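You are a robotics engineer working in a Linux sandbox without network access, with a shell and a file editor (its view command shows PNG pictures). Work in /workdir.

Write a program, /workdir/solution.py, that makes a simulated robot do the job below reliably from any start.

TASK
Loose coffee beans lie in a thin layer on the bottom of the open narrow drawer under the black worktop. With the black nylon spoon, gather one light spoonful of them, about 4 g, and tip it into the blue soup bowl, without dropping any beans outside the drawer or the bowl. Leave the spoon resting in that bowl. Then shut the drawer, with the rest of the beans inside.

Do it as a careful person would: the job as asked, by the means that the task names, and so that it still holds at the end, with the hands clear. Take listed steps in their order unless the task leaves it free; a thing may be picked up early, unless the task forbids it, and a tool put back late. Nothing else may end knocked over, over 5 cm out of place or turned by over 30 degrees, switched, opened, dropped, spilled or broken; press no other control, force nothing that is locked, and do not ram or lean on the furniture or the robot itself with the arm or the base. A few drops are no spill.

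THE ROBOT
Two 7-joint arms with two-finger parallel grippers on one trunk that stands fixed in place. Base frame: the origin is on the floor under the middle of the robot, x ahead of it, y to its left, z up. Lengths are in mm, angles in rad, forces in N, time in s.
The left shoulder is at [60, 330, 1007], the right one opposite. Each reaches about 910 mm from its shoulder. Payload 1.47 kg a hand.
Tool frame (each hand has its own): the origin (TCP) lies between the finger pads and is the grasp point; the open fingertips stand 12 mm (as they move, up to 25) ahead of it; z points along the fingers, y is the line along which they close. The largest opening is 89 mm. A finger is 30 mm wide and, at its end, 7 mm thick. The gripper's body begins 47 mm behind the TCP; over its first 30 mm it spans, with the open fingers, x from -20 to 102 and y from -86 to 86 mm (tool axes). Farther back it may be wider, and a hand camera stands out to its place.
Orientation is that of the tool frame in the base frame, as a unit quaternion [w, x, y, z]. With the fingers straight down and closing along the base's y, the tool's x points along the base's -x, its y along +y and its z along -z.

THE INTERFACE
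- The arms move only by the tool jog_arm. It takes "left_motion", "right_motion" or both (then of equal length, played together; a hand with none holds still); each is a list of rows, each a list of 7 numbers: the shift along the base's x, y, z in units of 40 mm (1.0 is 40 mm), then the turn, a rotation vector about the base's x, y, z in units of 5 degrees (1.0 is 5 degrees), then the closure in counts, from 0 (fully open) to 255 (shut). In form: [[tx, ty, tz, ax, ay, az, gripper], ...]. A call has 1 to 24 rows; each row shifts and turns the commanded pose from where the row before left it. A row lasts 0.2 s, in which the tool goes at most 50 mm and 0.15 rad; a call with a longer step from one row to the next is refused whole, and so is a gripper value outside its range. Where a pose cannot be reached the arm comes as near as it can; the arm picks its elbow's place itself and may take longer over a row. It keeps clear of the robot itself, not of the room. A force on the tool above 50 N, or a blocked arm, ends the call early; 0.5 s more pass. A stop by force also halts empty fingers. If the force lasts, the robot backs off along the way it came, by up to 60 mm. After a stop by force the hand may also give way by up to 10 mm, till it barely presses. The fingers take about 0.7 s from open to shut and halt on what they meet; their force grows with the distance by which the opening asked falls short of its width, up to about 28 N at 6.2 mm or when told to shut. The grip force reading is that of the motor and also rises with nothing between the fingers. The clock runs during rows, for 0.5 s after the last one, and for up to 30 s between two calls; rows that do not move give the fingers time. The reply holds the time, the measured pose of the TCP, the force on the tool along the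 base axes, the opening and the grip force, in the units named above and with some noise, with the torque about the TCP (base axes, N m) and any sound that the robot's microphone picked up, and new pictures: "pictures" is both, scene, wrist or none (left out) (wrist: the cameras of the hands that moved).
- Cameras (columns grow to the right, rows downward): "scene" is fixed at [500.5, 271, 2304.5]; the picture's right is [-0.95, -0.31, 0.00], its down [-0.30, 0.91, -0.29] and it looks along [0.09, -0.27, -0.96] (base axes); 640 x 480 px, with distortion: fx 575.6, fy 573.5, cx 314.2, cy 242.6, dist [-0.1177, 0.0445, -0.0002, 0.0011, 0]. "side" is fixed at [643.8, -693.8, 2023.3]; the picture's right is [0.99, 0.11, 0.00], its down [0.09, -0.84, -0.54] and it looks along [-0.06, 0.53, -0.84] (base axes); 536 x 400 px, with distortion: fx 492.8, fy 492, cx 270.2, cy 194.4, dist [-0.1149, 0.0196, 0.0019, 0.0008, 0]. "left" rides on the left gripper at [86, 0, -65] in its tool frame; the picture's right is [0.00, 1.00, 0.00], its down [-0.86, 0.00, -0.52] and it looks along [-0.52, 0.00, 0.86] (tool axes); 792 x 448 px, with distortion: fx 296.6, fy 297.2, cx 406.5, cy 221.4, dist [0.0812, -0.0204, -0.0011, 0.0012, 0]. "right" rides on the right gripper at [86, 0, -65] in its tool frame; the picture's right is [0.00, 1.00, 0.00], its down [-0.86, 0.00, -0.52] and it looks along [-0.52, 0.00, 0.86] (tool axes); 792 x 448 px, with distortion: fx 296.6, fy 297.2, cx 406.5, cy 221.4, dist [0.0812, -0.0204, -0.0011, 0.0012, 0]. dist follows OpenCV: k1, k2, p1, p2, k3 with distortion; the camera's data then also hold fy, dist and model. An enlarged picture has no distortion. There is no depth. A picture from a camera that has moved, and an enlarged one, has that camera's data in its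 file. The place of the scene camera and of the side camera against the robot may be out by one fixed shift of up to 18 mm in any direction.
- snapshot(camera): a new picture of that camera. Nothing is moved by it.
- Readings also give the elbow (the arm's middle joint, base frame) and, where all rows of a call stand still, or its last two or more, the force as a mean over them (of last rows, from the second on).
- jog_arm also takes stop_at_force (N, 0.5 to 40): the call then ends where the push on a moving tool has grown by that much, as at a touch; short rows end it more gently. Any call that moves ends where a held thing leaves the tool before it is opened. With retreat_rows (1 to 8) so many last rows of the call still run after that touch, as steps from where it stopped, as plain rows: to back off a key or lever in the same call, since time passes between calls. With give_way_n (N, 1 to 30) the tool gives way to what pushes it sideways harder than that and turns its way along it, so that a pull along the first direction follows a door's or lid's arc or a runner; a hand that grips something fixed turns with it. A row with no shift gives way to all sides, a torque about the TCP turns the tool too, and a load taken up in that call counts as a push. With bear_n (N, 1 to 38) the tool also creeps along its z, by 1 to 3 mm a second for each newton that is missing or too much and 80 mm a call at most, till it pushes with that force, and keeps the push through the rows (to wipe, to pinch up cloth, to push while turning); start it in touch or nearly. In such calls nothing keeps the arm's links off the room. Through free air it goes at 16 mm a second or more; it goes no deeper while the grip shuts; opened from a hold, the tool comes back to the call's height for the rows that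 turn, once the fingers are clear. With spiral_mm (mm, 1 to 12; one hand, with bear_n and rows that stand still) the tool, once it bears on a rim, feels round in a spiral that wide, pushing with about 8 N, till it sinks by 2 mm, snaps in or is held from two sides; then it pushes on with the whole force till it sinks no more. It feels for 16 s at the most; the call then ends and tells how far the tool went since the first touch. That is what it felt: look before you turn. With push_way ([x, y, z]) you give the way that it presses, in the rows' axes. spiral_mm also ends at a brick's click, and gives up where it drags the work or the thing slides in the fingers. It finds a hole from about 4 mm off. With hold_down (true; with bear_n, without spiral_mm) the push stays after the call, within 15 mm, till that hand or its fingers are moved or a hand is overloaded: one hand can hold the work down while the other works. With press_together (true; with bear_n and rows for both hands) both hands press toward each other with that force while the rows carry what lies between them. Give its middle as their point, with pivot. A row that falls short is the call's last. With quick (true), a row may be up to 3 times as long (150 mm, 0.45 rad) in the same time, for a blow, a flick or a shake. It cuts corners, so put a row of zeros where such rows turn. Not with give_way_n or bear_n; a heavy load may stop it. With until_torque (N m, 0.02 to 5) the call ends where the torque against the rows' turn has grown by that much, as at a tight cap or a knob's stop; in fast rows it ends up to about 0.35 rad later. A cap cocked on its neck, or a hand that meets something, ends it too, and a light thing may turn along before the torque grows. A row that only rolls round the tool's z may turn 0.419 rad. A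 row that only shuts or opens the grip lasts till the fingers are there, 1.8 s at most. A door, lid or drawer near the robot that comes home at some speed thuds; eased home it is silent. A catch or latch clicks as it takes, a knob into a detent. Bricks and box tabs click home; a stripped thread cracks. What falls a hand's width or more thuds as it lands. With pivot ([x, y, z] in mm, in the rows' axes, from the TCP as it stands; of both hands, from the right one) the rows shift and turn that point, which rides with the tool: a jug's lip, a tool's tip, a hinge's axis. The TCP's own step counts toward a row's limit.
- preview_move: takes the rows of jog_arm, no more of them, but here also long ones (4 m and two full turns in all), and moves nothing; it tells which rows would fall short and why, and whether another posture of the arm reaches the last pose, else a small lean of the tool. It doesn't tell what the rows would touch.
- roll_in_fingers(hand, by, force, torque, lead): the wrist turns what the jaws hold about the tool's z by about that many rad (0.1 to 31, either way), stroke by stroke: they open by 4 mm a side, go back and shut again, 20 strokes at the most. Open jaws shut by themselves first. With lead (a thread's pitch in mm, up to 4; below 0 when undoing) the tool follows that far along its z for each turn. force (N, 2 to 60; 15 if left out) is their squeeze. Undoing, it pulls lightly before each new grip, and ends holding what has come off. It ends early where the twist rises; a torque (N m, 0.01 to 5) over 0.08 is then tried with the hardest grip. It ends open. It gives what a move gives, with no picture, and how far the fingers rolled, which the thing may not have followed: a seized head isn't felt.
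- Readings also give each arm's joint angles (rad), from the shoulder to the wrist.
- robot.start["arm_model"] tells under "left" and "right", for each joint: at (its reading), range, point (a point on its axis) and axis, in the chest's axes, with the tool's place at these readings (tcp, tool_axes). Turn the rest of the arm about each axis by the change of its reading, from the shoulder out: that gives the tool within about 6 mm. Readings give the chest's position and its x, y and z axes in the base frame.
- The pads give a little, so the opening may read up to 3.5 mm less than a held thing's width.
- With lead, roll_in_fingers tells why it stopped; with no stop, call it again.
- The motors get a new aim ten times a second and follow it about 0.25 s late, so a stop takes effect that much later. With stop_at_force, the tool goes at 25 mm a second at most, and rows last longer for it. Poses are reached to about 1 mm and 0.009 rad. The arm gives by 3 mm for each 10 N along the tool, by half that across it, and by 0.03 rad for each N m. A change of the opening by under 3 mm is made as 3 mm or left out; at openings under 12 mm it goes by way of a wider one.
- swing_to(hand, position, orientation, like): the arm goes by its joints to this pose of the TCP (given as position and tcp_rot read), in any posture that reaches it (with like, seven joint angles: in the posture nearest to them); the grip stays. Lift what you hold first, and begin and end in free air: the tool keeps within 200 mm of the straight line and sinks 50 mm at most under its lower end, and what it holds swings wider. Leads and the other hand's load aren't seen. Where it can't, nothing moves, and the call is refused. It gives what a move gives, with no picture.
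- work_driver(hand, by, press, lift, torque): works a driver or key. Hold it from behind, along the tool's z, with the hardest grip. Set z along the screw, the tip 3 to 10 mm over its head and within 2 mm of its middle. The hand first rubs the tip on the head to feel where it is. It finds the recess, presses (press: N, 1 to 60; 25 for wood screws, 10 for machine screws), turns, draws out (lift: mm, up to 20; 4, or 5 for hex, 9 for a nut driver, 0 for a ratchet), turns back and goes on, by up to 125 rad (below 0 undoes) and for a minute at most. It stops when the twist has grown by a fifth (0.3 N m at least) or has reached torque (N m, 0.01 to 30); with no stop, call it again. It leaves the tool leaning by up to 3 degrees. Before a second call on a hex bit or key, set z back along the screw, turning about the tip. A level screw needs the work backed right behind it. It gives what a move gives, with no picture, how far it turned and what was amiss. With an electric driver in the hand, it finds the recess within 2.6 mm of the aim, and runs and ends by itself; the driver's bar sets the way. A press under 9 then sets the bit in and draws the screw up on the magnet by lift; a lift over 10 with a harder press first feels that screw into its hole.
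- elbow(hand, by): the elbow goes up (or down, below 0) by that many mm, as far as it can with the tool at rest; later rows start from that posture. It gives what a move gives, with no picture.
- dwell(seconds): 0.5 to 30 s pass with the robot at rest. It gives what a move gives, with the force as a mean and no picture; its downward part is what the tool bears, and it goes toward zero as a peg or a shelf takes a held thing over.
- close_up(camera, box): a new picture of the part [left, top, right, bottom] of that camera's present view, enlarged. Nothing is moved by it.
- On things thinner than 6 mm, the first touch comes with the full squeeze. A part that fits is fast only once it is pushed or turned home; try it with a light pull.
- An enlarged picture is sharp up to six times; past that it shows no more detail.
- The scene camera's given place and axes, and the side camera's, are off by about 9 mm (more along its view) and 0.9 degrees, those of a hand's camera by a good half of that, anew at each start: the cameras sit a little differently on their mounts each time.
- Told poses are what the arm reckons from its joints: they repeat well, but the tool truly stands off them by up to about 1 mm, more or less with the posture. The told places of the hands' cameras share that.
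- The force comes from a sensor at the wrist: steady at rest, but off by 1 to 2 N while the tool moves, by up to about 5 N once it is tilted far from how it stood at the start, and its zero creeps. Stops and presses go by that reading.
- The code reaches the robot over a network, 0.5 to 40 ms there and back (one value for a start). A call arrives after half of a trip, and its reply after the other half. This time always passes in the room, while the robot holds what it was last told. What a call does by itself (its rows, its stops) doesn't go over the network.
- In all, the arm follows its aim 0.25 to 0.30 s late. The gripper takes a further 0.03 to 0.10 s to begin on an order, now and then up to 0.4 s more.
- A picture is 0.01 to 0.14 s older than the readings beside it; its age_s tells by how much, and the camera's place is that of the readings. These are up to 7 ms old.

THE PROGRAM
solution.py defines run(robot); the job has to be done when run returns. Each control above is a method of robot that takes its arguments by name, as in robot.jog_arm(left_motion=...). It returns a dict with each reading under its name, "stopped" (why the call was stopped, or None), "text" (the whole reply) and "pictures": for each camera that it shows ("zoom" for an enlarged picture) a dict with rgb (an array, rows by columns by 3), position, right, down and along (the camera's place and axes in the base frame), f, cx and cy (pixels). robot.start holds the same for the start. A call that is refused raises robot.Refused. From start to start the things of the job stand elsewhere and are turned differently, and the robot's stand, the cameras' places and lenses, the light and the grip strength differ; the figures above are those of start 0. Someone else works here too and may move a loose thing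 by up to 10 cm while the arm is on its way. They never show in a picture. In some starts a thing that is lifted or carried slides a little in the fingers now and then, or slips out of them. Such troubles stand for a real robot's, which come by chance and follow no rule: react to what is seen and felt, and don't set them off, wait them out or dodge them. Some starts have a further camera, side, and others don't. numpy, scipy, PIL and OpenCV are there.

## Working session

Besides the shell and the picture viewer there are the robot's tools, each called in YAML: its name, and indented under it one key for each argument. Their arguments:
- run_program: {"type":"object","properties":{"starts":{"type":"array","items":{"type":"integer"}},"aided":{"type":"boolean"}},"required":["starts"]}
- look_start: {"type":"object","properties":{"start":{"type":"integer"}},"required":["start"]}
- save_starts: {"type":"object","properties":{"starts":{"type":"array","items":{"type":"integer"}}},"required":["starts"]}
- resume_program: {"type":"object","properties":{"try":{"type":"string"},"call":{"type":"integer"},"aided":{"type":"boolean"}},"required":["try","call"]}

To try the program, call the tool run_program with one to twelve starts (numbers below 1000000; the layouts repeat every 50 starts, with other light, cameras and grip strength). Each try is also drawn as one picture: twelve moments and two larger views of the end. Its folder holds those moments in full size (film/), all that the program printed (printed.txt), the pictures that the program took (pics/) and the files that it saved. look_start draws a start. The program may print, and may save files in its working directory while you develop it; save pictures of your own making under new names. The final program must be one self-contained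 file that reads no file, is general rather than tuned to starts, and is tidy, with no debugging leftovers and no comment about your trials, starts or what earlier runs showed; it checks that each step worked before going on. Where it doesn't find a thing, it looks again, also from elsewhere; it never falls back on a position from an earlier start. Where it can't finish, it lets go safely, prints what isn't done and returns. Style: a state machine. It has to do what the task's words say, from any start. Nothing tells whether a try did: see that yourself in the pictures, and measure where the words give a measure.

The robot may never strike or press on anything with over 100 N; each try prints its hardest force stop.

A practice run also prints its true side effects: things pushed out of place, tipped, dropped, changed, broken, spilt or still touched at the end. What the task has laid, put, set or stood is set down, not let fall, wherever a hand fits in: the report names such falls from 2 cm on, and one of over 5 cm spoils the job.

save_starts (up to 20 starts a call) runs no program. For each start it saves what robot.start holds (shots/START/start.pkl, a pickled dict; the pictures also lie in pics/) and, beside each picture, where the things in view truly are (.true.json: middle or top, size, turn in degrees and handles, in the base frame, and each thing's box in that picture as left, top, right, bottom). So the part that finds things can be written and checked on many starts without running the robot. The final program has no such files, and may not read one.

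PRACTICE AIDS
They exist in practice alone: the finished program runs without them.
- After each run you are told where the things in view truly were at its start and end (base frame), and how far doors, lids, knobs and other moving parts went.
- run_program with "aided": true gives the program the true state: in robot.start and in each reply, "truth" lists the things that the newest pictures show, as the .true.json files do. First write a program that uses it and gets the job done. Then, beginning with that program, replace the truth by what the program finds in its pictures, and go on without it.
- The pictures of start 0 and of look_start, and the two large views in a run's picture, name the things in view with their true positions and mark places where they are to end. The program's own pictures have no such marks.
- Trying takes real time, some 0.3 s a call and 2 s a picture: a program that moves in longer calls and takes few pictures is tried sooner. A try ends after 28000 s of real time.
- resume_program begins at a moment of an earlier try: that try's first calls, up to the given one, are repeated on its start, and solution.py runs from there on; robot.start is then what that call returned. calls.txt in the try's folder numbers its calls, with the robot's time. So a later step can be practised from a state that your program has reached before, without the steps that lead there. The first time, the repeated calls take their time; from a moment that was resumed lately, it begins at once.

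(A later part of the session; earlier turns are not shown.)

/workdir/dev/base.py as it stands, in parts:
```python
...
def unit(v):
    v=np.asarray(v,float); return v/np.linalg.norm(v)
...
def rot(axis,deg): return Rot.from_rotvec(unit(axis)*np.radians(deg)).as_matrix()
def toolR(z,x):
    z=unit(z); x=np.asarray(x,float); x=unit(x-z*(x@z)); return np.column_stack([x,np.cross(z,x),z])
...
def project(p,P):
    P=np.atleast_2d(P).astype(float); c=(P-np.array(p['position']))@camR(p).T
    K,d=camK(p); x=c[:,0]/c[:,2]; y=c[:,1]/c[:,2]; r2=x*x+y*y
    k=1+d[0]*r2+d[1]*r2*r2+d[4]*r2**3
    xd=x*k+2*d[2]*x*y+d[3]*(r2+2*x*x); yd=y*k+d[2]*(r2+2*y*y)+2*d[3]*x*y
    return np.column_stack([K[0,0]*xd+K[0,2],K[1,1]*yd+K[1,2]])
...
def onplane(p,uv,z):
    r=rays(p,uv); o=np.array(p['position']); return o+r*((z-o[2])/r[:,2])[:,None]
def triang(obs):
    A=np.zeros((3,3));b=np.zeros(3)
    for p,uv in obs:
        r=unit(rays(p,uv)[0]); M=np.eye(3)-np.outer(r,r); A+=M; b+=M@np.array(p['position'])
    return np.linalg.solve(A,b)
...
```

run_program:
  starts: [0]
  aided: true

```text
start 0: the program ran to its end; ended at 16 s after 16 calls; force stops 0; side effects: none; picture: runs/002_start0/film.png
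truly, at the start (base frame, mm): nylon spoon middle [861.0, 111.0, 919.0], turned 18.0 degrees; narrow cabinet drawer middle [444.0, -163.0, 767.0], slid to 420.0 (shut 0.0, open 430.0); soup bowl middle [731.0, -197.0, 943.0], turned 64.0 degrees
truly, at the end (base frame, mm): nylon spoon middle [861.0, 111.0, 919.0], turned 18.0 degrees; narrow cabinet drawer middle [444.0, -163.0, 767.0], slid to 420.0 (shut 0.0, open 430.0); soup bowl middle [731.0, -197.0, 943.0], turned 64.0 degrees; sea salt canister middle [999.0, -19.0, 1023.0], turned -126.0 degrees; peppercorn jar middle [1081.0, -27.0, 985.0], turned -84.0 degrees; foil box middle [1121.0, 94.0, 941.0], turned -31.0 degrees; dishwasher cycle button middle [588.0, 129.0, 812.0], slid to -0.0 (shut 0.0, open 2.0); dishwasher dry button middle [591.0, 99.0, 805.0], slid to -0.0 (shut 0.0, open 2.0); foil roll middle [1123.0, 98.0, 936.0], turned -31.0 degrees; foil box lid middle [1128.0, 105.0, 990.0], turned to 58.0 degrees (shut 0.0, open 130.0); dishwasher start button middle [595.0, 65.0, 805.0], slid to -0.0 (shut 0.0, open 2.0); cooking spray can middle [1015.0, -116.0, 1021.0], turned -124.0 degrees; spray can cap middle [1015.0, -116.0, 1144.0], turned -124.0 degrees; oil bottle middle [1013.0, -211.0, 1021.0], turned -74.0 degrees; front left burner knob middle [635.0, -484.0, 842.0], turned to 0.0 degrees (shut 0.0, open 200.0); skimmer middle [1180.0, -34.0, 1073.0], turned -136.0 degrees
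truly, parts that move: narrow cabinet drawer slides from 0 (shut) to 430 (open) mm: 420 at the start, 420 to 420 on the way, 420 at the end; dishwasher start button slides from 0 (shut) to 2 (open) mm: -0 at the start, -0 to -0 on the way, -0 at the end; dishwasher dry button slides from 0 (shut) to 2 (open) mm: -0 at the start, -0 to -0 on the way, -0 at the end; dishwasher cycle button slides from 0 (shut) to 2 (open) mm: -0 at the start, -0 to -0 on the way, -0 at the end; front left burner knob turns from 0 (shut) to 200 (open) degrees: 0 at the start, 0 to 0 on the way, 0 at the end; back left burner knob turns from 0 (shut) to 200 (open) degrees: 0 at the start, 0 to 0 on the way, 0 at the end; foil box lid turns from 0 (shut) to 130 (open) degrees: 58 at the start, 58 to 58 on the way, 58 at the end
[{'name': 'nylon spoon', 'centre': [861.0, 111.0, 919.0], 'size': [50.0, 200.0, 8.0], 'yaw': 18.0, 'tilt': 0, 'foot_top_z': [915.0, 923.0]}, {'name': 'narrow cabinet drawer', 'centre': [444.0, -163.0, 767.0], 'handles': [[228.0, -187.0, 788.0]], 'moves': 'slides', 'axis': [-0.99, -0.11, 0.0], 'now': 420.0, 'shut_open': [0.0, 430.0]}, {'name': 'soup bowl', 'centre': [731.0, -197.0, 943.0], 'size': [160.0, 156.0, 56.0], 'yaw': 64.0, 'tilt': 0, 'foot_top_z': [915.0, 971.0]}]
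move right [ 400 -170 1000] err [-0.1  0.  -1.2] 0.27 F [0.0, -0.9, -1.0] t 2.0
t: 2.0
left_position: [401.5, 539.4, 1256.4]
left_tcp_rot: [0.001, 0.0, 1.0, 0.001]
left_contact_force: [0.3, 0.2, 0.4]
left_torque: [-0.03, 0.04, 0.01]
left_opening: 88.9
left_grasp_force: 0.0
left_joint angles: [-0.686, -0.059, 0.126, 1.244, 0.007, 1.953, 2.585]
left_elbow: [91.2, 347.0, 1302.8]
right_position: [399.9, -170.0, 998.8]
right_tcp_rot: [-0.269, 0.001, 0.963, -0.001]
right_contact_force: [0.0, -0.9, -1.0]
right_torque: [0.1, 0.05, -0.06]
right_opening: 88.9
right_grasp_force: 0.1
right_joint angles: [1.121, 0.141, -0.845, 1.826, 0.237, 1.756, -2.909]
right_elbow: [128.0, -279.0, 1292.0]
right joints allow a turn about the tool's z of: [6.283, -0.175]
chest position: [-0.1, 0.1, 1007.0]
chest axes: [[1.0, 0.0, -0.0001], [0.0, 1.0, 0.0], [0.0001, 0.0, 1.0]]
wall 8.267930507659912
move right [ 400 -170  960] err [-0.2 -0.1  0.7] 0.38 F [0.3, -0.1, -0.1] t 3.7
move right [ 400 -260 1000] err [-0.7  0.3  0.9] 0.41 F [0.0, -0.9, -0.9] t 5.3
move right [ 400  -80 1000] err [ 0.3 -0.4 -0.7] 0.33 F [0.1, -1.0, -0.5] t 6.8
move right [ 600 -190 1080] err [-0.3  1.  -0.8] 0.47 F [0.0, -0.7, -0.1] t 9.6
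move left [ 760  160 1060] err [-0.4  1.7  0.9] 0.35 F [0.1, -0.1, -0.3] t 13.8
move left [830 120 980] err [ 1.  -1.1  0.2] 0.33 F [0.0, 0.1, -0.1] t 15.8
wall 63.00412058830261
```

```bash
cd /workdir; ls runs runs/002_start0 runs/002_start0/pics; cat runs/002_start0/calls.txt
```

```text
runs:
002_start0

runs/002_start0:
b1.pkl
b1.png
calls.txt
d1.pkl
d1.png
d1z.pkl
d1z.png
d2.pkl
d2.png
d3.pkl
d3.png
d4.pkl
d4.png
film
film.png
pics
printed.txt
s1.pkl
s1.png
s2.pkl
s2.png
s2z.pkl
s2z.png
solution.py

runs/002_start0/pics:
000_left.json
000_left.png
000_right.json
000_right.png
000_scene.json
000_scene.png
000_side.json
000_side.png
002_right.json
002_right.png
003_zoom.json
003_zoom.png
005_right.json
005_right.png
008_right.json
008_right.png
010_right.json
010_right.png
012_right.json
012_right.png
015_left.json
015_left.png
017_left.json
017_left.png
018_zoom.json
018_zoom.png
1 2.0 s jog_arm
2 2.0 s snapshot
3 2.0 s close_up
4 3.7 s jog_arm
5 3.7 s snapshot
6 5.3 s jog_arm
7 5.3 s snapshot
8 6.8 s jog_arm
9 6.8 s snapshot
10 9.6 s jog_arm
11 9.6 s snapshot
12 13.8 s jog_arm
13 13.8 s snapshot
14 15.8 s jog_arm
15 15.8 s snapshot
16 15.8 s close_up
```

View /workdir/runs/002_start0/d1.png

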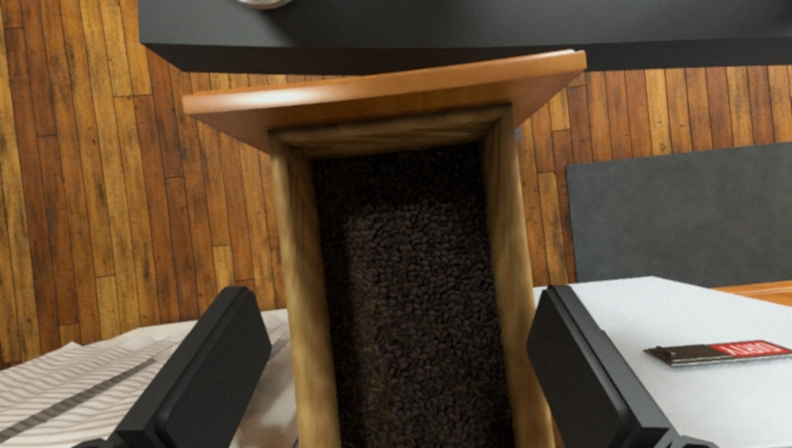

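View /workdir/runs/002_start0/d1z.png

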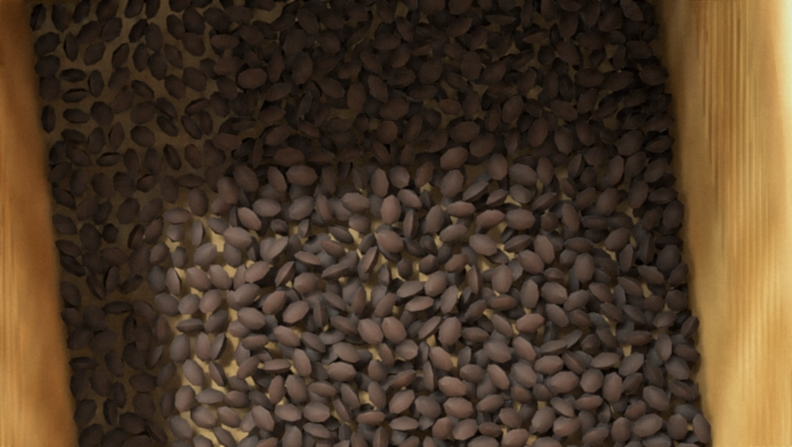

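View /workdir/runs/002_start0/s2z.png

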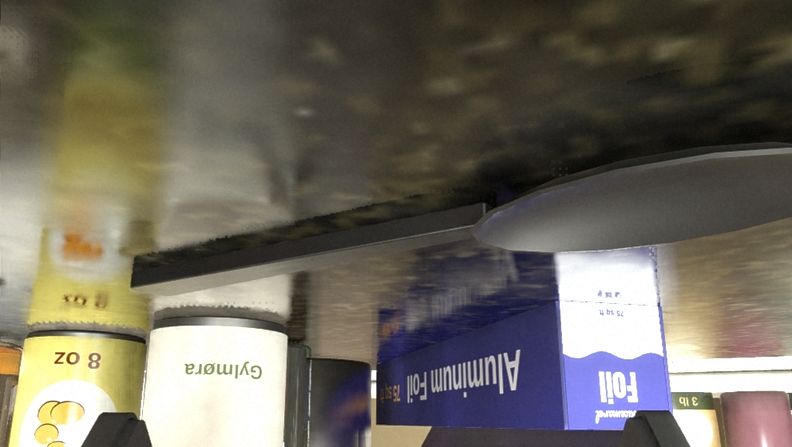

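```bash
cd /workdir && cat > dev/mont.py <<'E'
import sys,cv2,numpy as np
out,cols=sys.argv[1],int(sys.argv[2]); args=sys.argv[3:]
g=1.0;sc=1.0
while args[0].startswith('-'):
    a=args.pop(0)
    if a[1]=='g': g=float(a[2:])
    if a[1]=='s': sc=float(a[2:])
ims=[cv2.imread(f) for f in args]
ims=[cv2.resize(i,None,fx=sc,fy=sc,interpolation=cv2.INTER_AREA if sc<1 else cv2.INTER_CUBIC) for i in ims]
h=max(i.shape[0] for i in ims);w=max(i.shape[1] for i in ims)
W=np.zeros((h*((len(ims)+cols-1)//cols),w*cols,3),np.uint8)
for k,(i,f) in enumerate(zip(ims,args)):
    i=(255*(i/255.)**g).astype(np.uint8).copy()
    cv2.putText(i,'/'.join(f.split('/')[-2:])[-34:],(4,14),0,0.45,(0,255,255),1)
    W[k//cols*h:k//cols*h+i.shape[0],k%cols*w:k%cols*w+i.shape[1]]=i
cv2.imwrite(out,W)
E
R=runs/002_start0; python3 dev/mont.py pics/a.png 2 -g0.6 $R/d2.png $R/d3.png $R/d4.png $R/b1.png $R/s1.png $R/s2.png
```

```text
(no output)
```

View /workdir/pics/a.png

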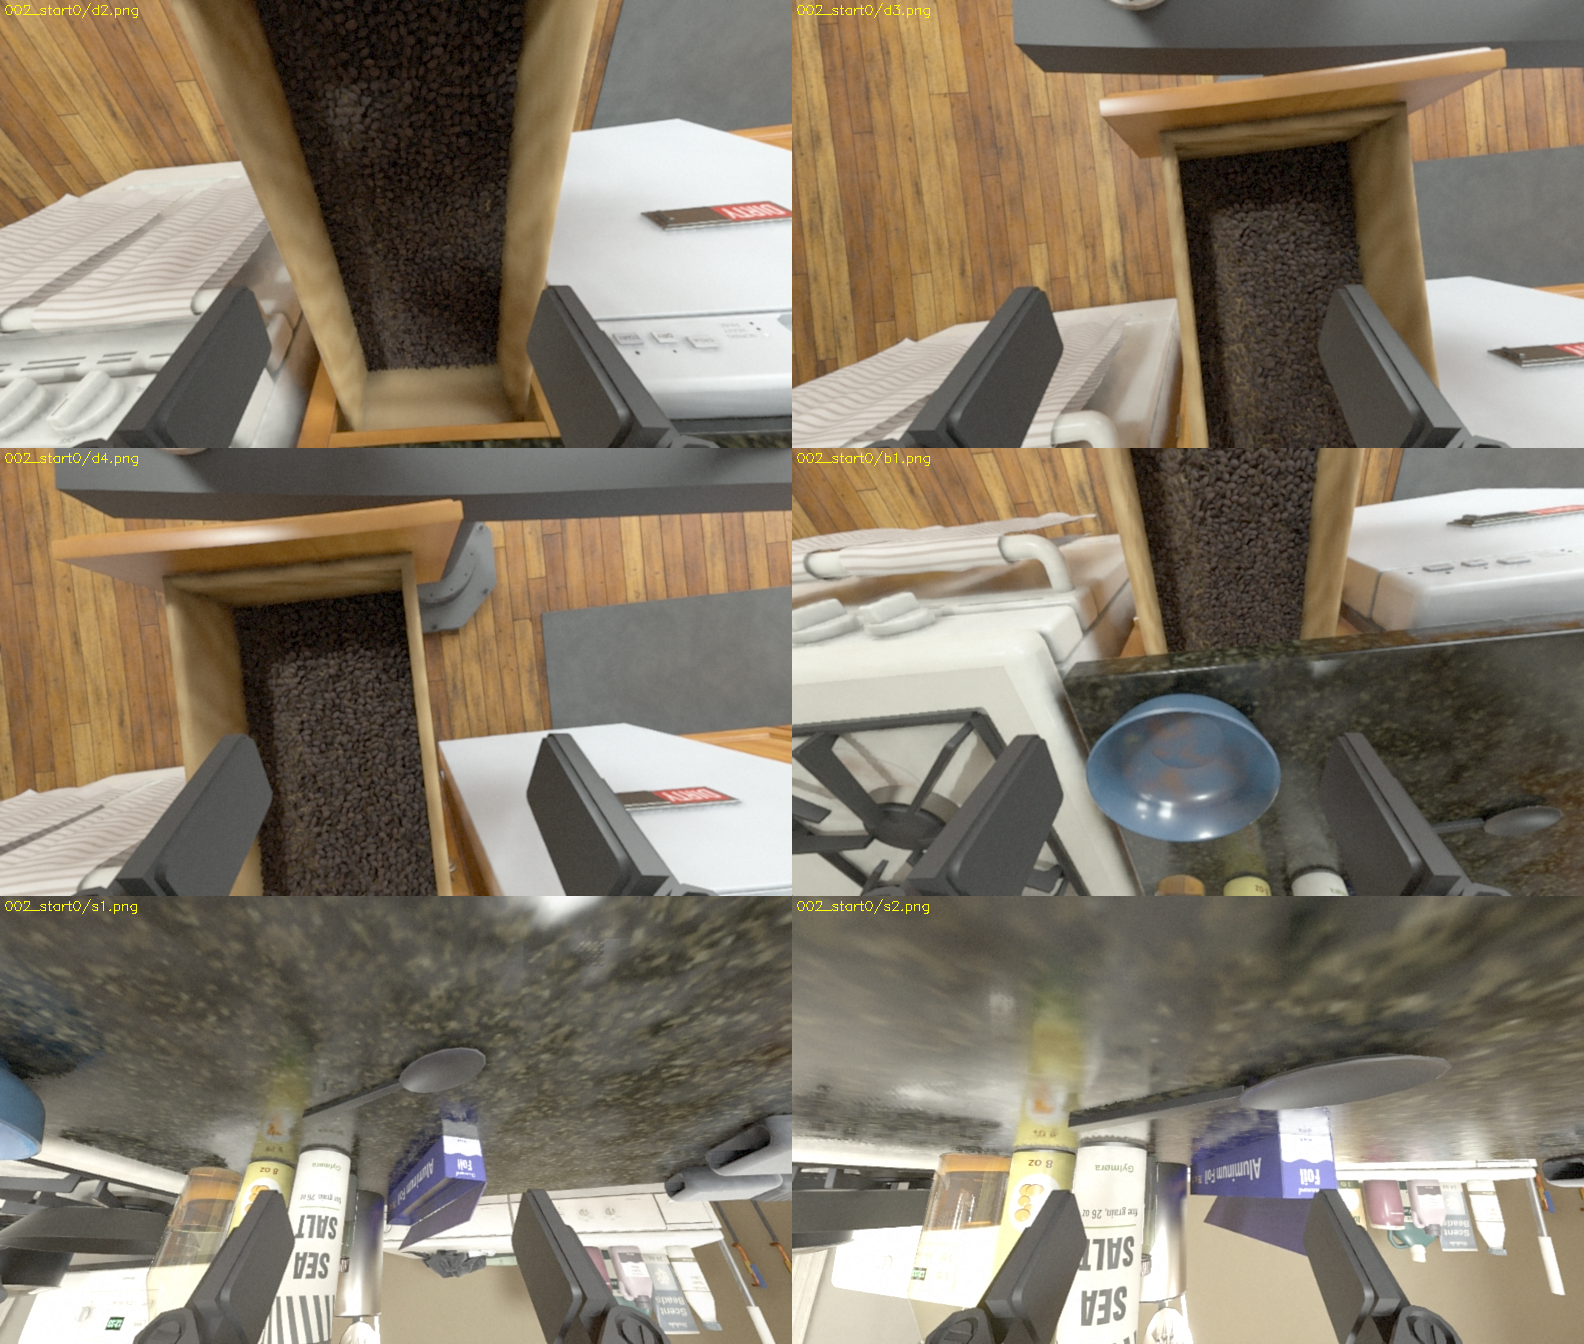

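```bash
cd /workdir && cat > dev/crop.py <<'E'
import sys,cv2,numpy as np
# crop.py out gamma scale file l t r b [file l t r b ...] stacked vertically with a grid
out,g,sc=sys.argv[1],float(sys.argv[2]),int(sys.argv[3]); a=sys.argv[4:]; ims=[]
while a:
    f=a[0]; l,t,r,b=map(int,a[1:5]); a=a[5:]
    i=cv2.imread(f)[t:b,l:r]; i=(255*(i/255.)**g).astype(np.uint8); i=cv2.resize(i,None,fx=sc,fy=sc,interpolation=cv2.INTER_CUBIC)
    for x in range((l//20+1)*20,r,20):
        X=int((x-l+.5)*sc); cv2.line(i,(X,0),(X,6),(0,255,255)); cv2.putText(i,str(x),(X-12,18),0,0.35,(0,255,255))
    for y in range((t//20+1)*20,b,20):
        Y=int((y-t+.5)*sc); cv2.line(i,(0,Y),(6,Y),(0,255,255)); cv2.putText(i,str(y),(8,Y+4),0,0.35,(0,255,255))
    ims.append(i)
w=max(i.shape[1] for i in ims)
cv2.imwrite(out,np.vstack([np.pad(i,((0,4),(0,w-i.shape[1]),(0,0))) for i in ims]))
E
R=runs/002_start0; python3 dev/crop.py pics/a.png 0.6 3 $R/d3.png 290 30 730 190 $R/d4.png 40 40 480 200 $R/d2.png 290 340 600 448
```

```text
(no output)
```

View /workdir/pics/a.png

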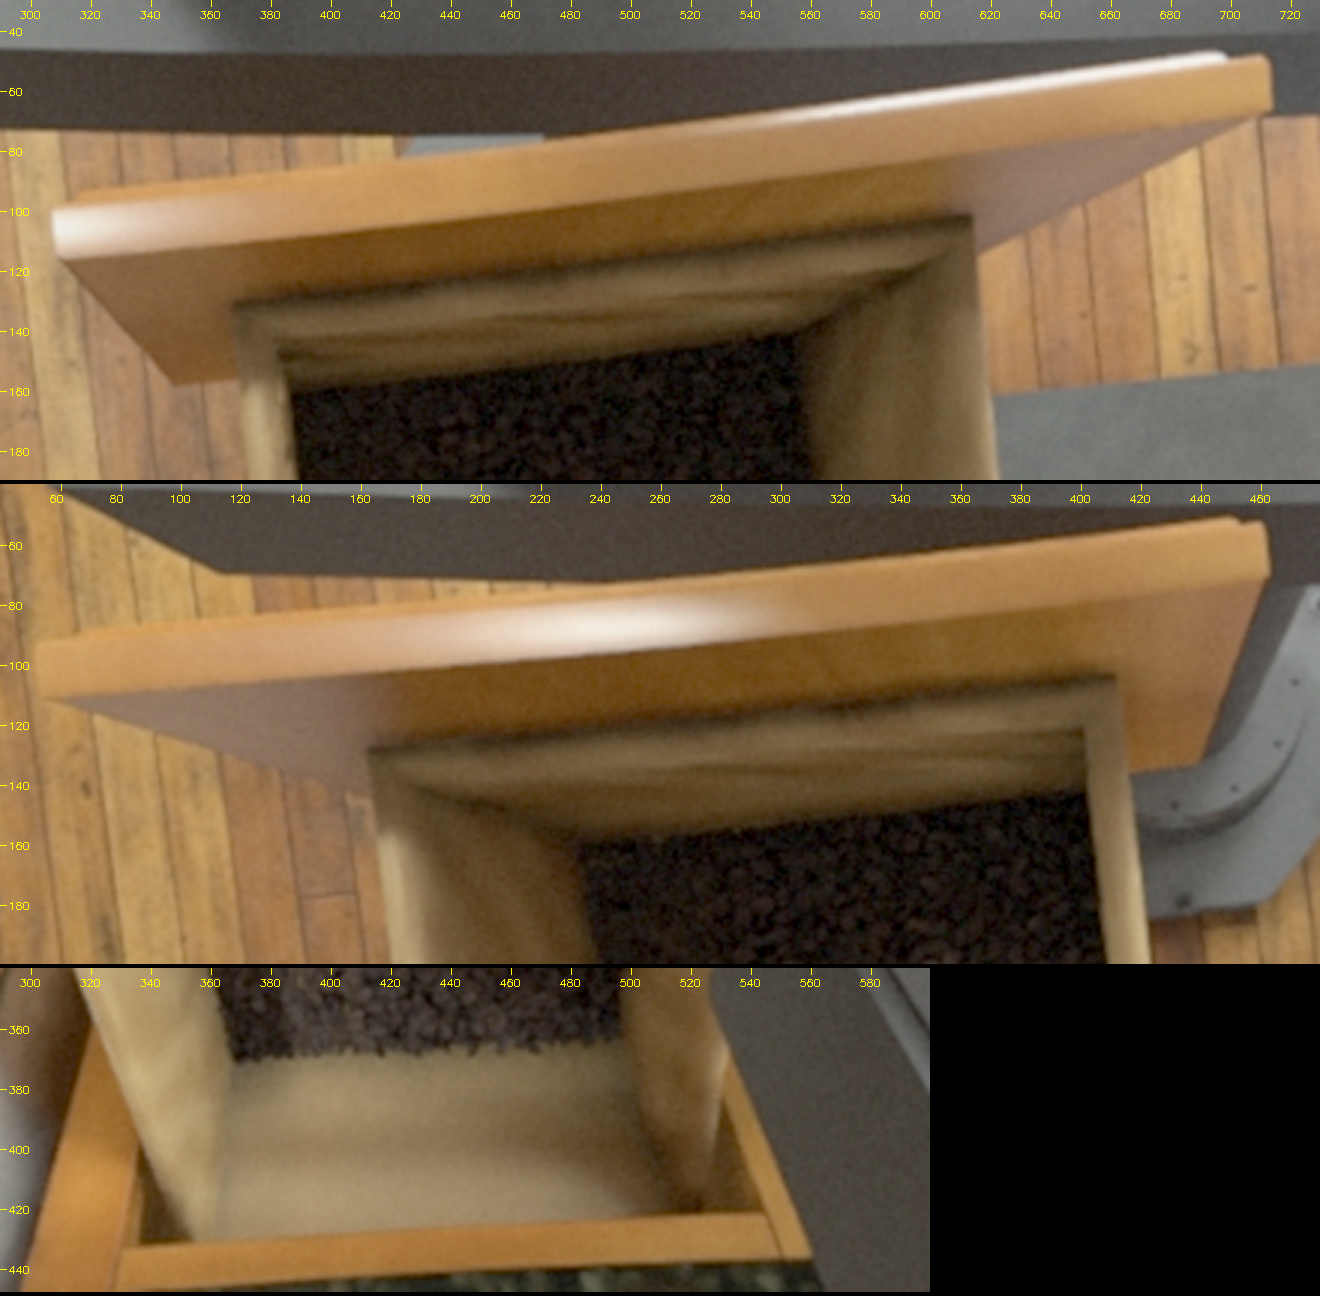

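```bash
cd /workdir && cat > dev/m1.py <<'E'
exec(open('dev/base.py').read())
L=lambda n:pickle.load(open(f'runs/002_start0/{n}.pkl','rb'))
d1,d2,d3,d4,b1=map(L,['d1','d2','d3','d4','b1'])
ax=unit([216,24,0]); lat=np.array([-ax[1],ax[0],0]); H=np.array([228,-187,0])
f=lambda P:np.array([(P-H)@ax,(P-H)@lat,P[2]])
for n,a,b in [('panel inner top R',(308.5,115),(53,110)),('panel inner top L',(714,66.5),(463,69)),('panel outer top R',(307,100),(52,94)),('panel out top L',(712,49),(461,52.5)),
 ('box outer top R',(367.5,130),(163,127)),('box outer top L',(614,101),(411.5,103)),('box inner top R',(383,146),(180,143)),('box inner top L',(601,118),(401,121)),('floor R',(387,160),(233,159)),('floor L',(557,140),(402,142))]:
    P=triang([(d3,a),(d4,b)]); print(n,P,f(P))
for z in (715,720,725,730):
    print(z,[f(P) for P in onplane(d2,[(367,370),(498,365)],z)])
for uv in [(1068-792,677-448),(1400-792,645-448)]:
    print(f(onplane(b1,[uv],915)[0]))
E
python3 dev/m1.py
```

```text
panel inner top R [ 281.72 -333.77  874.25] [  37.18 -151.8   874.25]
panel inner top L [248.22 -39.07 872.82] [ 36.44 144.79 872.82]
panel outer top R [ 270.3  -335.    873.47] [  25.69 -151.77  873.47]
panel out top L [235.88 -40.61 872.38] [ 24.   144.63 872.38]
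box outer top R [ 278.21 -295.65  828.  ] [  37.91 -113.53  828.  ]
box outer top L [254.15 -76.9  827.54] [ 38.15 106.54 827.54]
box inner top R [ 292.22 -281.51  828.27] [  53.39 -101.02  828.27]
box inner top L [268.83 -86.49 825.91] [ 51.68  95.39 825.91]
floor R [ 289.   -282.81  748.36] [  50.04 -101.96  748.36]
floor L [268.07 -87.07 751.77] [ 50.86  94.9  751.77]
715 [array([ 565.88, -114.75,  715.  ]), array([575.24, 108.1 , 715.  ])]
720 [array([ 558.19, -112.8 ,  720.  ]), array([567.4 , 106.47, 720.  ])]
725 [array([ 550.5 , -110.86,  725.  ]), array([559.56, 104.83, 725.  ])]
730 [array([ 542.81, -108.91,  730.  ]), array([551.72, 103.2 , 730.  ])]
[ 415.59 -167.27  915.  ]
[415.12 120.84 915.  ]
```

```bash
cd /workdir && cat > dev/truth.py <<'E'
import json,glob,pickle,numpy as np
def truth(i):
    T={}
    for f in glob.glob(f'/workdir/shots/{i}/pics/*.true.json'):
        for t in json.load(open(f))['things']: T[t['name']]=t
    return T
def start(i): return pickle.load(open(f'/workdir/shots/{i}/start.pkl','rb'))
def kframe(T):
    d=T['narrow cabinet drawer']; H=np.array(d['handles'][0]); c=np.array(d['centre'])
    a=c-H; a[2]=0; a/=np.linalg.norm(a); H=H*[1,1,0]
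    return H,a,np.array([-a[1],a[0],0])
E
cat > dev/m2.py <<'E'
exec(open('dev/base.py').read()); exec(open('dev/truth.py').read())
for i in range(20):
    T=truth(i); H,a,l=kframe(T); f=lambda P:np.array([(np.array(P)-H)@a-415,(np.array(P)-H)@l]).round()
    sp=T['nylon spoon']; y=np.radians(sp['yaw']); d=np.array([-np.sin(y),np.cos(y),0]); c=np.array(sp['centre'])
    r=(c-[60,330,0])[:2]; ang=np.degrees(np.arctan2(r[0]*d[1]-r[1]*d[0],r@d[:2])); b=np.array(T['soup bowl']['centre'])
    print(i,'yawK %5.1f'%np.degrees(np.arctan2(a[1],a[0])),'H',H[:2],'spoon',f(c),'tip',f(c+100*d),'end',f(c-100*d),'bowl',f(b),'dL %.0f ang %.0f'%(np.linalg.norm(r),ang),'bowl dL %.0f dR %.0f'%(np.linalg.norm((b-[60,330,0])[:2]),np.linalg.norm((b-[60,-330,0])[:2])))
T=truth(0); H,a,l=kframe(T)
for n,P in dict(salt=[999,-19,0],pepper=[1081,-27,0],foil=[1121,94,0],spray=[1015,-116,0],oil=[1013,-211,0]).items(): print(n,f(P))
E
python3 dev/m2.py
cat > dev/rect.py <<'E'
exec(open('dev/base.py').read()); exec(open('dev/truth.py').read())
ims=[]
for i in range(20):
    T=truth(i); H,a,l=kframe(T); p=start(i)['pictures']['scene']
    s,t=np.meshgrid(np.arange(700,-120,-3.),np.arange(900,-250,-3.),indexing='ij')
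    P=H+(s.ravel()[:,None]+415)*a+t.ravel()[:,None]*l+[0,0,915]
    uv=project(p,P).reshape(*s.shape,2).astype(np.float32)
    im=cv2.remap(p['rgb'],uv[...,0],uv[...,1],cv2.INTER_LINEAR)[...,::-1]
    im=(255*(im/255.)**.6).astype(np.uint8).copy(); cv2.putText(im,str(i),(5,20),0,.6,(0,255,255),2); ims.append(im)
cv2.imwrite('pics/a.png',np.vstack([np.hstack(ims[k:k+5]) for k in range(0,20,5)]))
E
python3 dev/rect.py
```

```text
0 yawK   6.3 H [ 228. -187.] spoon [247. 226.] tip [227. 324.] end [267. 128.] bowl [ 84. -65.] dL 830 ang 123 bowl dL 853 dR 684
1 yawK   3.7 H [ 216. -146.] spoon [154. 536.] tip [ 55. 553.] end [252. 520.] bowl [109. 228.] dL 696 ang 166 bowl dL 698 dR 799
2 yawK   5.6 H [ 230. -191.] spoon [242. 352.] tip [144. 369.] end [341. 335.] bowl [150.   2.] dL 797 ang -176 bowl dL 867 dR 758
3 yawK   2.4 H [ 207. -137.] spoon [240. 496.] tip [303. 418.] end [178. 574.] bowl [175. 149.] dL 783 ang -53 bowl dL 787 dR 817
4 yawK  -6.6 H [ 287. -175.] spoon [145. 408.] tip [ 58. 359.] end [232. 457.] bowl [ 81. 186.] dL 846 ang -146 bowl dL 831 dR 793
5 yawK  43.5 H [298. -13.] spoon [122. 300.] tip [184. 378.] end [ 60. 221.] bowl [ 95. -67.] dL 487 ang 65 bowl dL 655 dR 901
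6 yawK   4.8 H [ 211. -113.] spoon [183. 307.] tip [255. 376.] end [110. 239.] bowl [128. -57.] dL 726 ang 55 bowl dL 832 dR 727
7 yawK  -0.3 H [ 167. -177.] spoon [211. 499.] tip [216. 399.] end [205. 599.] bowl [198.  -0.] dL 735 ang -86 bowl dL 882 dR 735
8 yawK  -6.3 H [225. -23.] spoon [ 52. 307.] tip [ 65. 407.] end [ 39. 208.] bowl [192.  35.] dL 670 ang 84 bowl dL 863 dR 820
9 yawK  -6.1 H [ 186. -181.] spoon [ 87. 349.] tip [163. 413.] end [ 10. 285.] bowl [ 90. 111.] dL 697 ang 52 bowl dL 785 dR 672
10 yawK  -4.2 H [ 170. -205.] spoon [138. 498.] tip [176. 405.] end [100. 591.] bowl [ 68. -42.] dL 702 ang -66 bowl dL 849 dR 591
11 yawK   1.6 H [ 202. -134.] spoon [ 78. 251.] tip [ 88. 152.] end [ 69. 351.] bowl [ 97. -61.] dL 659 ang -65 bowl dL 831 dR 672
12 yawK   1.3 H [ 161. -191.] spoon [300. 429.] tip [272. 333.] end [328. 525.] bowl [211. 121.] dL 810 ang -100 bowl dL 820 dR 774
13 yawK  39.4 H [287. -30.] spoon [303. 469.] tip [304. 569.] end [302. 369.] bowl [ 74. -77.] dL 666 ang 86 bowl dL 663 dR 855
14 yawK  -4.2 H [ 174. -139.] spoon [201. 449.] tip [206. 350.] end [195. 549.] bowl [195. 126.] dL 764 ang -86 bowl dL 828 dR 781
15 yawK   5.3 H [ 192. -272.] spoon [338. 404.] tip [429. 362.] end [248. 447.] bowl [131.  72.] dL 855 ang -11 bowl dL 823 dR 693
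16 yawK   6.6 H [ 200. -176.] spoon [267. 470.] tip [199. 544.] end [334. 396.] bowl [177.  98.] dL 764 ang 136 bowl dL 794 dR 785
17 yawK  -1.1 H [ 194. -146.] spoon [192. 259.] tip [ 92. 254.] end [292. 265.] bowl [135.  -8.] dL 780 ang -161 bowl dL 844 dR 704
18 yawK  41.1 H [291. -22.] spoon [173. 529.] tip [128. 440.] end [219. 618.] bowl [136. 196.] dL 543 ang -129 bowl dL 541 dR 968
19 yawK   0.5 H [ 171. -192.] spoon [112. 193.] tip [ 63. 106.] end [161. 280.] bowl [121.  51.] dL 714 ang -92 bowl dL 797 dR 675
salt [370.  82.]
pepper [450.  65.]
foil [504. 181.]
spray [375. -16.]
oil [ 363. -111.]
```

View /workdir/pics/a.png

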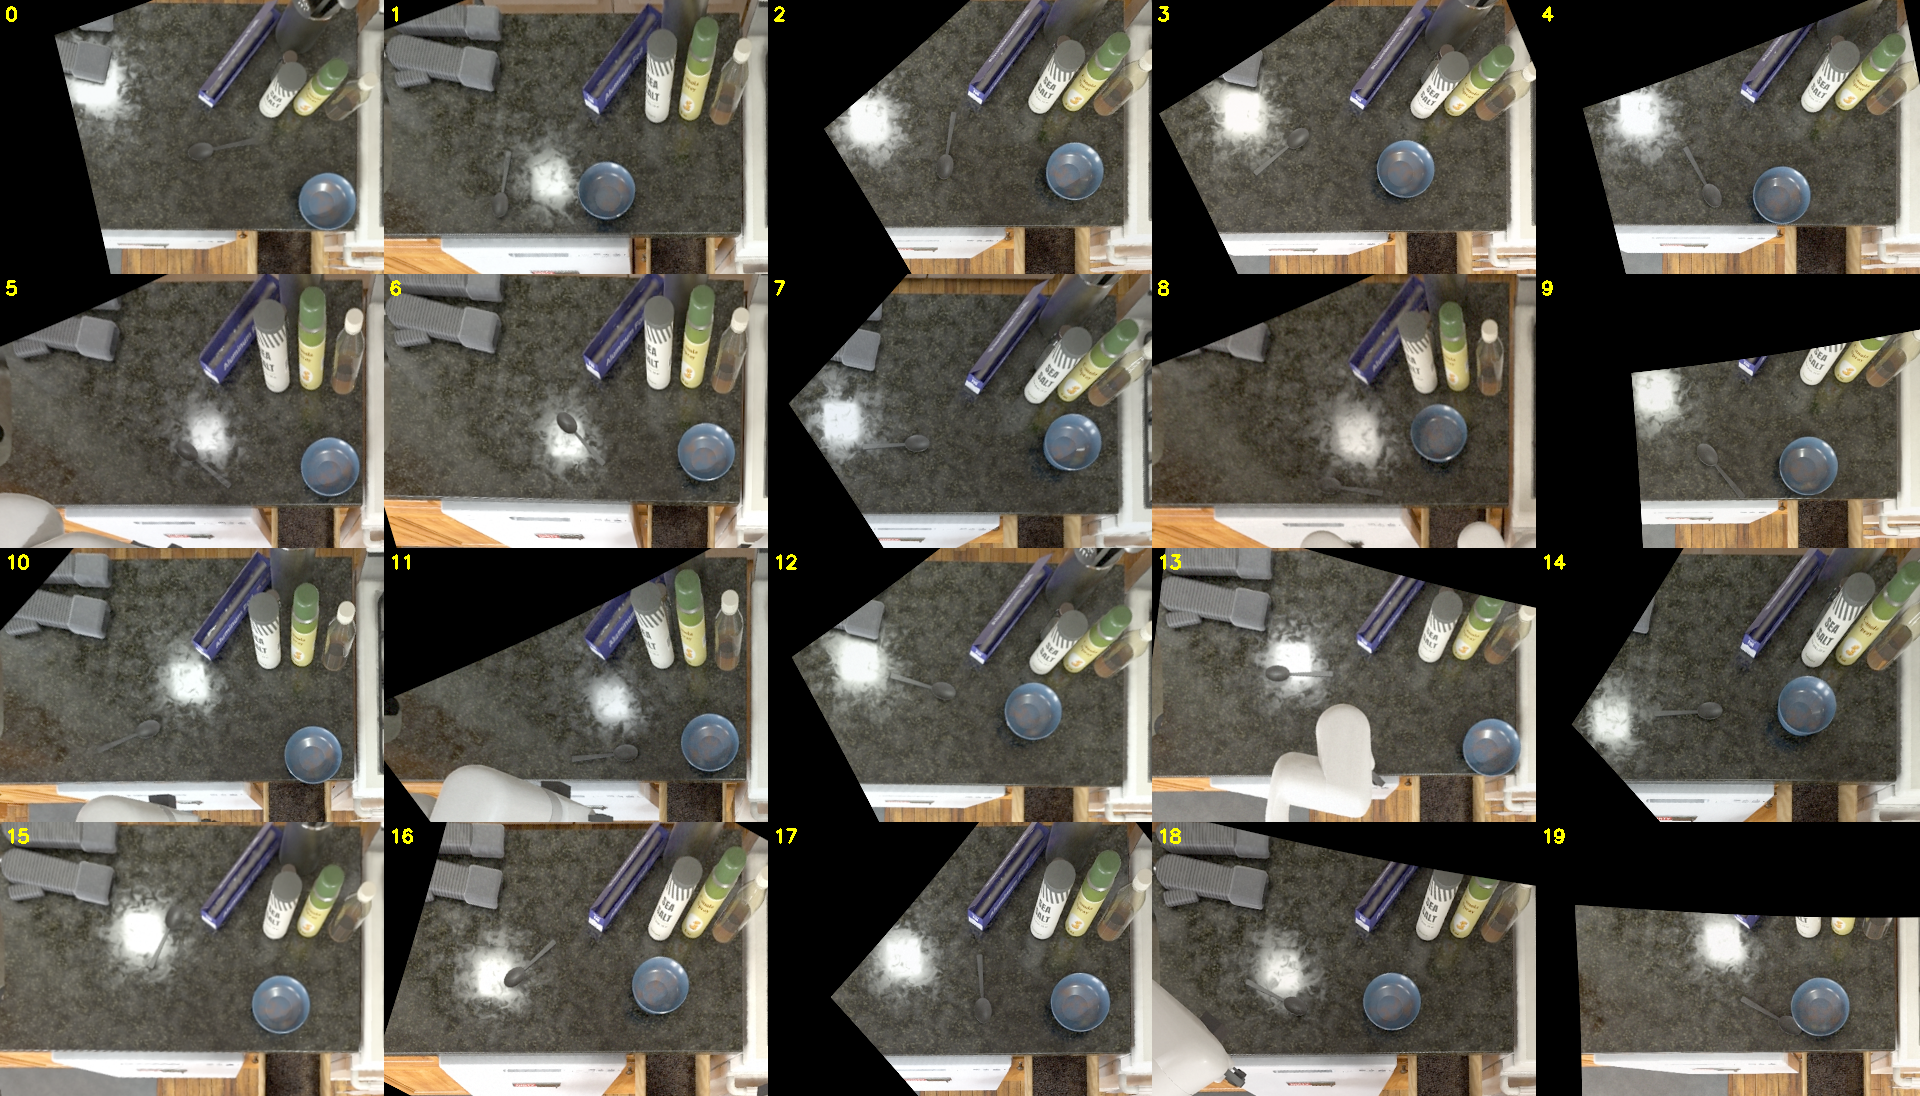

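```bash
cd /workdir && cat > dev/kin.py <<'E'
class Arm:
    def __init__(s,start,hand):
        m=start['arm_model'][hand]; c=np.array(start['chest position'],float)
        s.q0=np.array(m['at']); s.lim=np.array(m['range']); s.pt=np.array(m['point'])+c
        s.ax=np.array([unit(a) for a in m['axis']]); s.tcp=np.array(m['tcp'])+c
        s.R=Rot.from_matrix(np.array(m['tool_axes']).T).as_matrix()
        s.K=np.array([np.cross(np.eye(3),a) for a in s.ax]); s.K2=s.K@s.K
        s.shoulder=s.pt[0]
    def fk(s,q):
        q=np.atleast_2d(q); n=len(q); d=q-s.q0
        Rj=np.eye(3)+np.sin(d)[...,None,None]*s.K+(1-np.cos(d))[...,None,None]*s.K2
        R=np.tile(np.eye(3),(n,1,1)); t=np.zeros((n,3)); P=np.empty((n,7,3)); A=np.empty((n,7,3))
        for j in range(7):
            P[:,j]=R@s.pt[j]+t; A[:,j]=R@s.ax[j]; R=R@Rj[:,j]; t=P[:,j]-R@s.pt[j]
        return R@s.tcp+t,R@s.R,P,A
    def ik(s,p,R,q,iters=40,margin=0.08,rest=None):
        q=np.atleast_2d(q).astype(float).copy(); n=max(len(q),len(np.atleast_2d(p))); q=np.broadcast_to(q,(n,7)).copy()
        lo,hi=s.lim[:,0]+margin,s.lim[:,1]-margin
        for it in range(iters+1):
            tp,tR,P,A=s.fk(q)
            e=np.hstack([(p-tp)/300,Rot.from_matrix(R@tR.transpose(0,2,1)).as_rotvec()])
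            err=np.linalg.norm(e,axis=1)
            if it==iters or (err.max()<1e-4 and rest is None): break
            J=np.concatenate([np.cross(A,tp[:,None]-P)/300,A],2).transpose(0,2,1)
            Jp=J.transpose(0,2,1)@np.linalg.inv(J@J.transpose(0,2,1)+(1e-4+0.02*np.minimum(err,1))[:,None,None]*np.eye(6))
            dq=(Jp@e[...,None])[...,0]
            if rest is not None and it<iters-8:
                g=0.2*rest(q); dq+=g-(Jp@(J@g[...,None]))[...,0]
            dq*=np.minimum(1,0.5/np.maximum(np.abs(dq).max(1),1e-9))[:,None]
            q=np.clip(q+dq,lo,hi)
        return q,err*300
E
cat > dev/m3.py <<'E'
exec(open('dev/base.py').read()); exec(open('dev/truth.py').read()); exec(open('dev/kin.py').read())
s=start(0); print([k for k in s]) 
A={h:Arm(s,h) for h in('left','right')}
d=pickle.load(open('runs/002_start0/s2.pkl','rb'))['state']
for h in A:
    q=d[h+'_joint angles']; p,R,P,_=A[h].fk(q); print(q,p,d[h+'_position'],P[0,3],d[h+'_elbow'])
    print(A[h].fk(np.zeros(7))[2],A[h].fk(np.zeros(7))[3],A[h].fk(np.zeros(7))[:2])
def spoonR(az,pitch,roll=0):
    return rot([0,0,1],az)@rot([0,1,0],pitch)@rot([1,0,0],roll)
def grasp(alpha):
    a=np.radians(alpha); return toolR([np.cos(a),0,-np.sin(a)],[np.sin(a),0,np.cos(a)])
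rng=np.random.default_rng(0)
for i in (0,7,15,5,18):
    T=truth(i); H,a,l=kframe(T); az=np.degrees(np.arctan2(a[1],a[0]))
    for h in A:
      for st,pit in((220,22),(380,22),(380,0)):
        S=spoonR(az,pit); tip=H+a*st+[0,0,750]; p=tip-150*S[:,0]; R=S@grasp(45)
        seeds=rng.uniform(-1,1,(40,7))*[1.5,1,1.5,.5,1.5,1,1]+[0,0,0,1,0,.5,0]
        q,e=A[h].ik(p,R,seeds,60,rest=lambda q:-(q-[0,0,0,1,0,.5,0])*[.3,1,1,0,1,.3,.3]); ok=e<1
        c=np.abs((q-[0,0,0,1,0,.5,0])*[.3,1,1,0,1,.3,.3]).sum(1)+100*~ok; k=c.argmin()
        print(i,h,st,pit,ok.sum(),q[k],'elbow',A[h].fk(q[k])[2][0,3].round(),'wrist',A[h].fk(q[k])[2][0,5].round())
E
python3 dev/m3.py
```

```text
['stopped', 'text', 't', 'left_position', 'left_tcp_rot', 'left_contact_force', 'left_torque', 'left_opening', 'left_grasp_force', 'left_joint angles', 'left_elbow', 'right_position', 'right_tcp_rot', 'right_contact_force', 'right_torque', 'right_opening', 'right_grasp_force', 'right_joint angles', 'right_elbow', 'chest position', 'chest axes', 'pictures', 'arm_model']
[0.48, 0.74, -0.281, 1.326, 0.417, 0.325, 2.882] [[830.77 118.82 981.19]] [831.0, 118.9, 980.2] [ 274.74  234.54 1189.39] [275.0, 234.0, 1189.2]
[[[  59.8   330.1  1007.  ]
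  [  59.8   330.1  1007.  ]
  [  59.78  330.04 1299.98]
  [ 112.25  330.06 1300.  ]
  [  34.66  330.07 1642.5 ]
  [  34.66  330.07 1642.5 ]
  [ -41.32  330.11 1739.52]]] [[[ 0.  0. -1.]
  [ 0.  1.  0.]
  [ 0.  0. -1.]
  [ 0.  1. -0.]
  [ 0. -0. -1.]
  [ 0.  1.  0.]
  [ 0.  0. -1.]]] (array([[ -41.31,  330.09, 1889.32]]), array([[[-1., -0., -0.],
        [ 0., -1., -0.],
        [-0., -0.,  1.]]]))
[0.848, 0.387, -0.791, 1.328, 0.272, 1.543, -3.056] [[ 599.49 -189.37 1079.72]] [599.7, -189.1, 1079.2] [ 183.57 -245.98 1264.43] [184.0, -245.9, 1264.0]
[[[  59.8  -329.9  1007.  ]
  [  59.8  -329.9  1007.  ]
  [  59.78 -329.92 1300.02]
  [ 112.28 -329.86 1300.04]
  [  34.82 -329.91 1642.59]
  [  34.82 -329.91 1642.59]
  [ -41.2  -329.91 1739.69]]] [[[ 0.  0.  1.]
  [-0.  1.  0.]
  [ 0.  0.  1.]
  [-0.  1.  0.]
  [ 0. -0.  1.]
  [-0.  1.  0.]
  [-0. -0.  1.]]] (array([[ -41.15, -329.88, 1889.39]]), array([[[-1., -0., -0.],
        [ 0., -1., -0.],
        [-0., -0.,  1.]]]))
0 left 220 22 40 [ 1.37  0.49 -0.16  1.93 -0.5   0.7   1.73] elbow [ 105.  152. 1241.] wrist [ 215. -113. 1038.]
0 left 380 22 36 [ 1.15  0.65 -0.23  1.7  -0.37  0.65  1.37] elbow [ 160.  135. 1208.] wrist [ 350.  -99. 1028.]
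0 left 380 0 38 [ 1.69  0.95 -0.76  1.81 -0.46  0.39  1.78] elbow [  64.   67. 1146.] wrist [ 286. -106.  936.]
0 right 220 22 2 [-0.65  0.66  1.72  2.88  1.58 -0.96 -0.85] elbow [ 229. -394. 1244.] wrist [ 161. -137. 1014.]
0 right 380 22 36 [ 0.49  0.1  -0.19  2.6  -0.85  0.08  1.04] elbow [ 134. -301. 1294.] wrist [ 343. -240. 1018.]
0 right 380 0 36 [ 0.69  0.59 -0.03  2.75  0.46 -0.94  0.14] elbow [ 219. -200. 1222.] wrist [ 231. -197.  871.]
7 left 220 22 34 [ 1.43  0.42 -0.11  2.03 -0.57  0.67  1.77] elbow [  89.  165. 1253.] wrist [ 166. -103. 1039.]
7 left 380 22 40 [ 1.24  0.59 -0.22  1.81 -0.41  0.6   1.39] elbow [ 136.  140. 1223.] wrist [ 299. -103. 1028.]
7 left 380 0 36 [ 1.91  0.97 -0.86  1.93 -0.33  0.3   1.69] elbow [  11.   71. 1145.] wrist [ 229. -102.  931.]
7 right 220 22 2 [ 1.33 -0.11  0.01  2.87  2.18 -0.48 -0.9 ] elbow [  63. -311. 1304.] wrist [ 108. -117. 1015.]
7 right 380 22 39 [ 0.07 -0.07  0.24  2.77 -1.05  0.12  1.35] elbow [  88. -315. 1303.] wrist [ 296. -252. 1027.]
7 right 380 0 38 [ 0.88  0.58 -0.01  2.88  0.69 -1.01  0.29] elbow [ 191. -172. 1223.] wrist [ 171. -199.  873.]
15 left 220 22 35 [ 1.48  0.71 -0.17  1.57 -0.38  0.86  1.69] elbow [  90.  103. 1197.] wrist [ 178. -198. 1037.]
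15 left 380 22 35 [ 1.23  0.84 -0.2   1.36 -0.31  0.83  1.4 ] elbow [ 153.   95. 1163.] wrist [ 317. -185. 1028.]
15 left 380 0 34 [ 1.54  1.01 -0.49  1.45 -0.6   0.67  1.85] elbow [  92.   58. 1123.] wrist [ 255. -193.  939.]
15 right 220 22 0 [ 0.46 -1.94 -0.04  3.08 -0.18  1.38  0.37] elbow [-201. -461.  949.] wrist [  49. -341. 1164.]
15 right 380 22 38 [-0.46 -0.09  0.66  2.88 -0.18 -0.07  0.3 ] elbow [  86. -307. 1303.] wrist [ 271. -287. 1005.]
15 right 380 0 35 [ 0.34  0.62  0.01  2.94  0.2  -1.19  0.11] elbow [ 260. -258. 1216.] wrist [ 195. -280.  871.]
5 left 220 22 38 [ 0.89  0.15  0.04  2.39 -0.62  0.75  2.17] elbow [ 118.  255. 1289.] wrist [ 272.   49. 1050.]
5 left 380 22 37 [ 0.6   0.18 -0.09  2.39 -0.72  0.58  1.88] elbow [ 147.  275. 1286.] wrist [ 369.  154. 1043.]
5 left 380 0 38 [ 0.93  0.43 -0.23  2.32 -1.2   0.75  2.55] elbow [ 169.  203. 1253.] wrist [341.  87. 969.]
5 right 220 22 36 [ 1.07  0.18 -0.21  2.54 -0.32  0.03  0.43] elbow [ 118. -245. 1286.] wrist [ 263.  -91. 1006.]
5 right 380 22 32 [ 0.87  0.56 -0.01  1.93 -0.13  0.26  0.23] elbow [ 188. -177. 1228.] wrist [ 365.   27. 1004.]
5 right 380 0 39 [ 0.97  0.76 -0.04  2.14  0.22 -0.54 -0.04] elbow [ 197. -134. 1184.] wrist [297. -10. 871.]
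18 left 220 22 36 [ 0.92  0.16  0.03  2.38 -0.62  0.74  2.16] elbow [ 118.  251. 1288.] wrist [ 267.   41. 1050.]
18 left 380 22 39 [ 0.65  0.19 -0.1   2.36 -0.71  0.58  1.87] elbow [ 149.  270. 1285.] wrist [ 367.  141. 1042.]
18 left 380 0 39 [ 0.96  0.44 -0.23  2.31 -1.21  0.74  2.53] elbow [ 167.  197. 1251.] wrist [337.  76. 969.]
18 right 220 22 36 [ 1.07  0.15 -0.23  2.57 -0.49  0.03  0.62] elbow [ 116. -253. 1289.] wrist [ 265. -103. 1009.]
18 right 380 22 37 [ 0.88  0.52 -0.04  1.98 -0.14  0.24  0.27] elbow [ 184. -183. 1234.] wrist [ 362.   13. 1005.]
18 right 380 0 38 [ 0.98  0.74 -0.05  2.18  0.26 -0.56 -0.03] elbow [ 194. -135. 1188.] wrist [291. -19. 871.]
```

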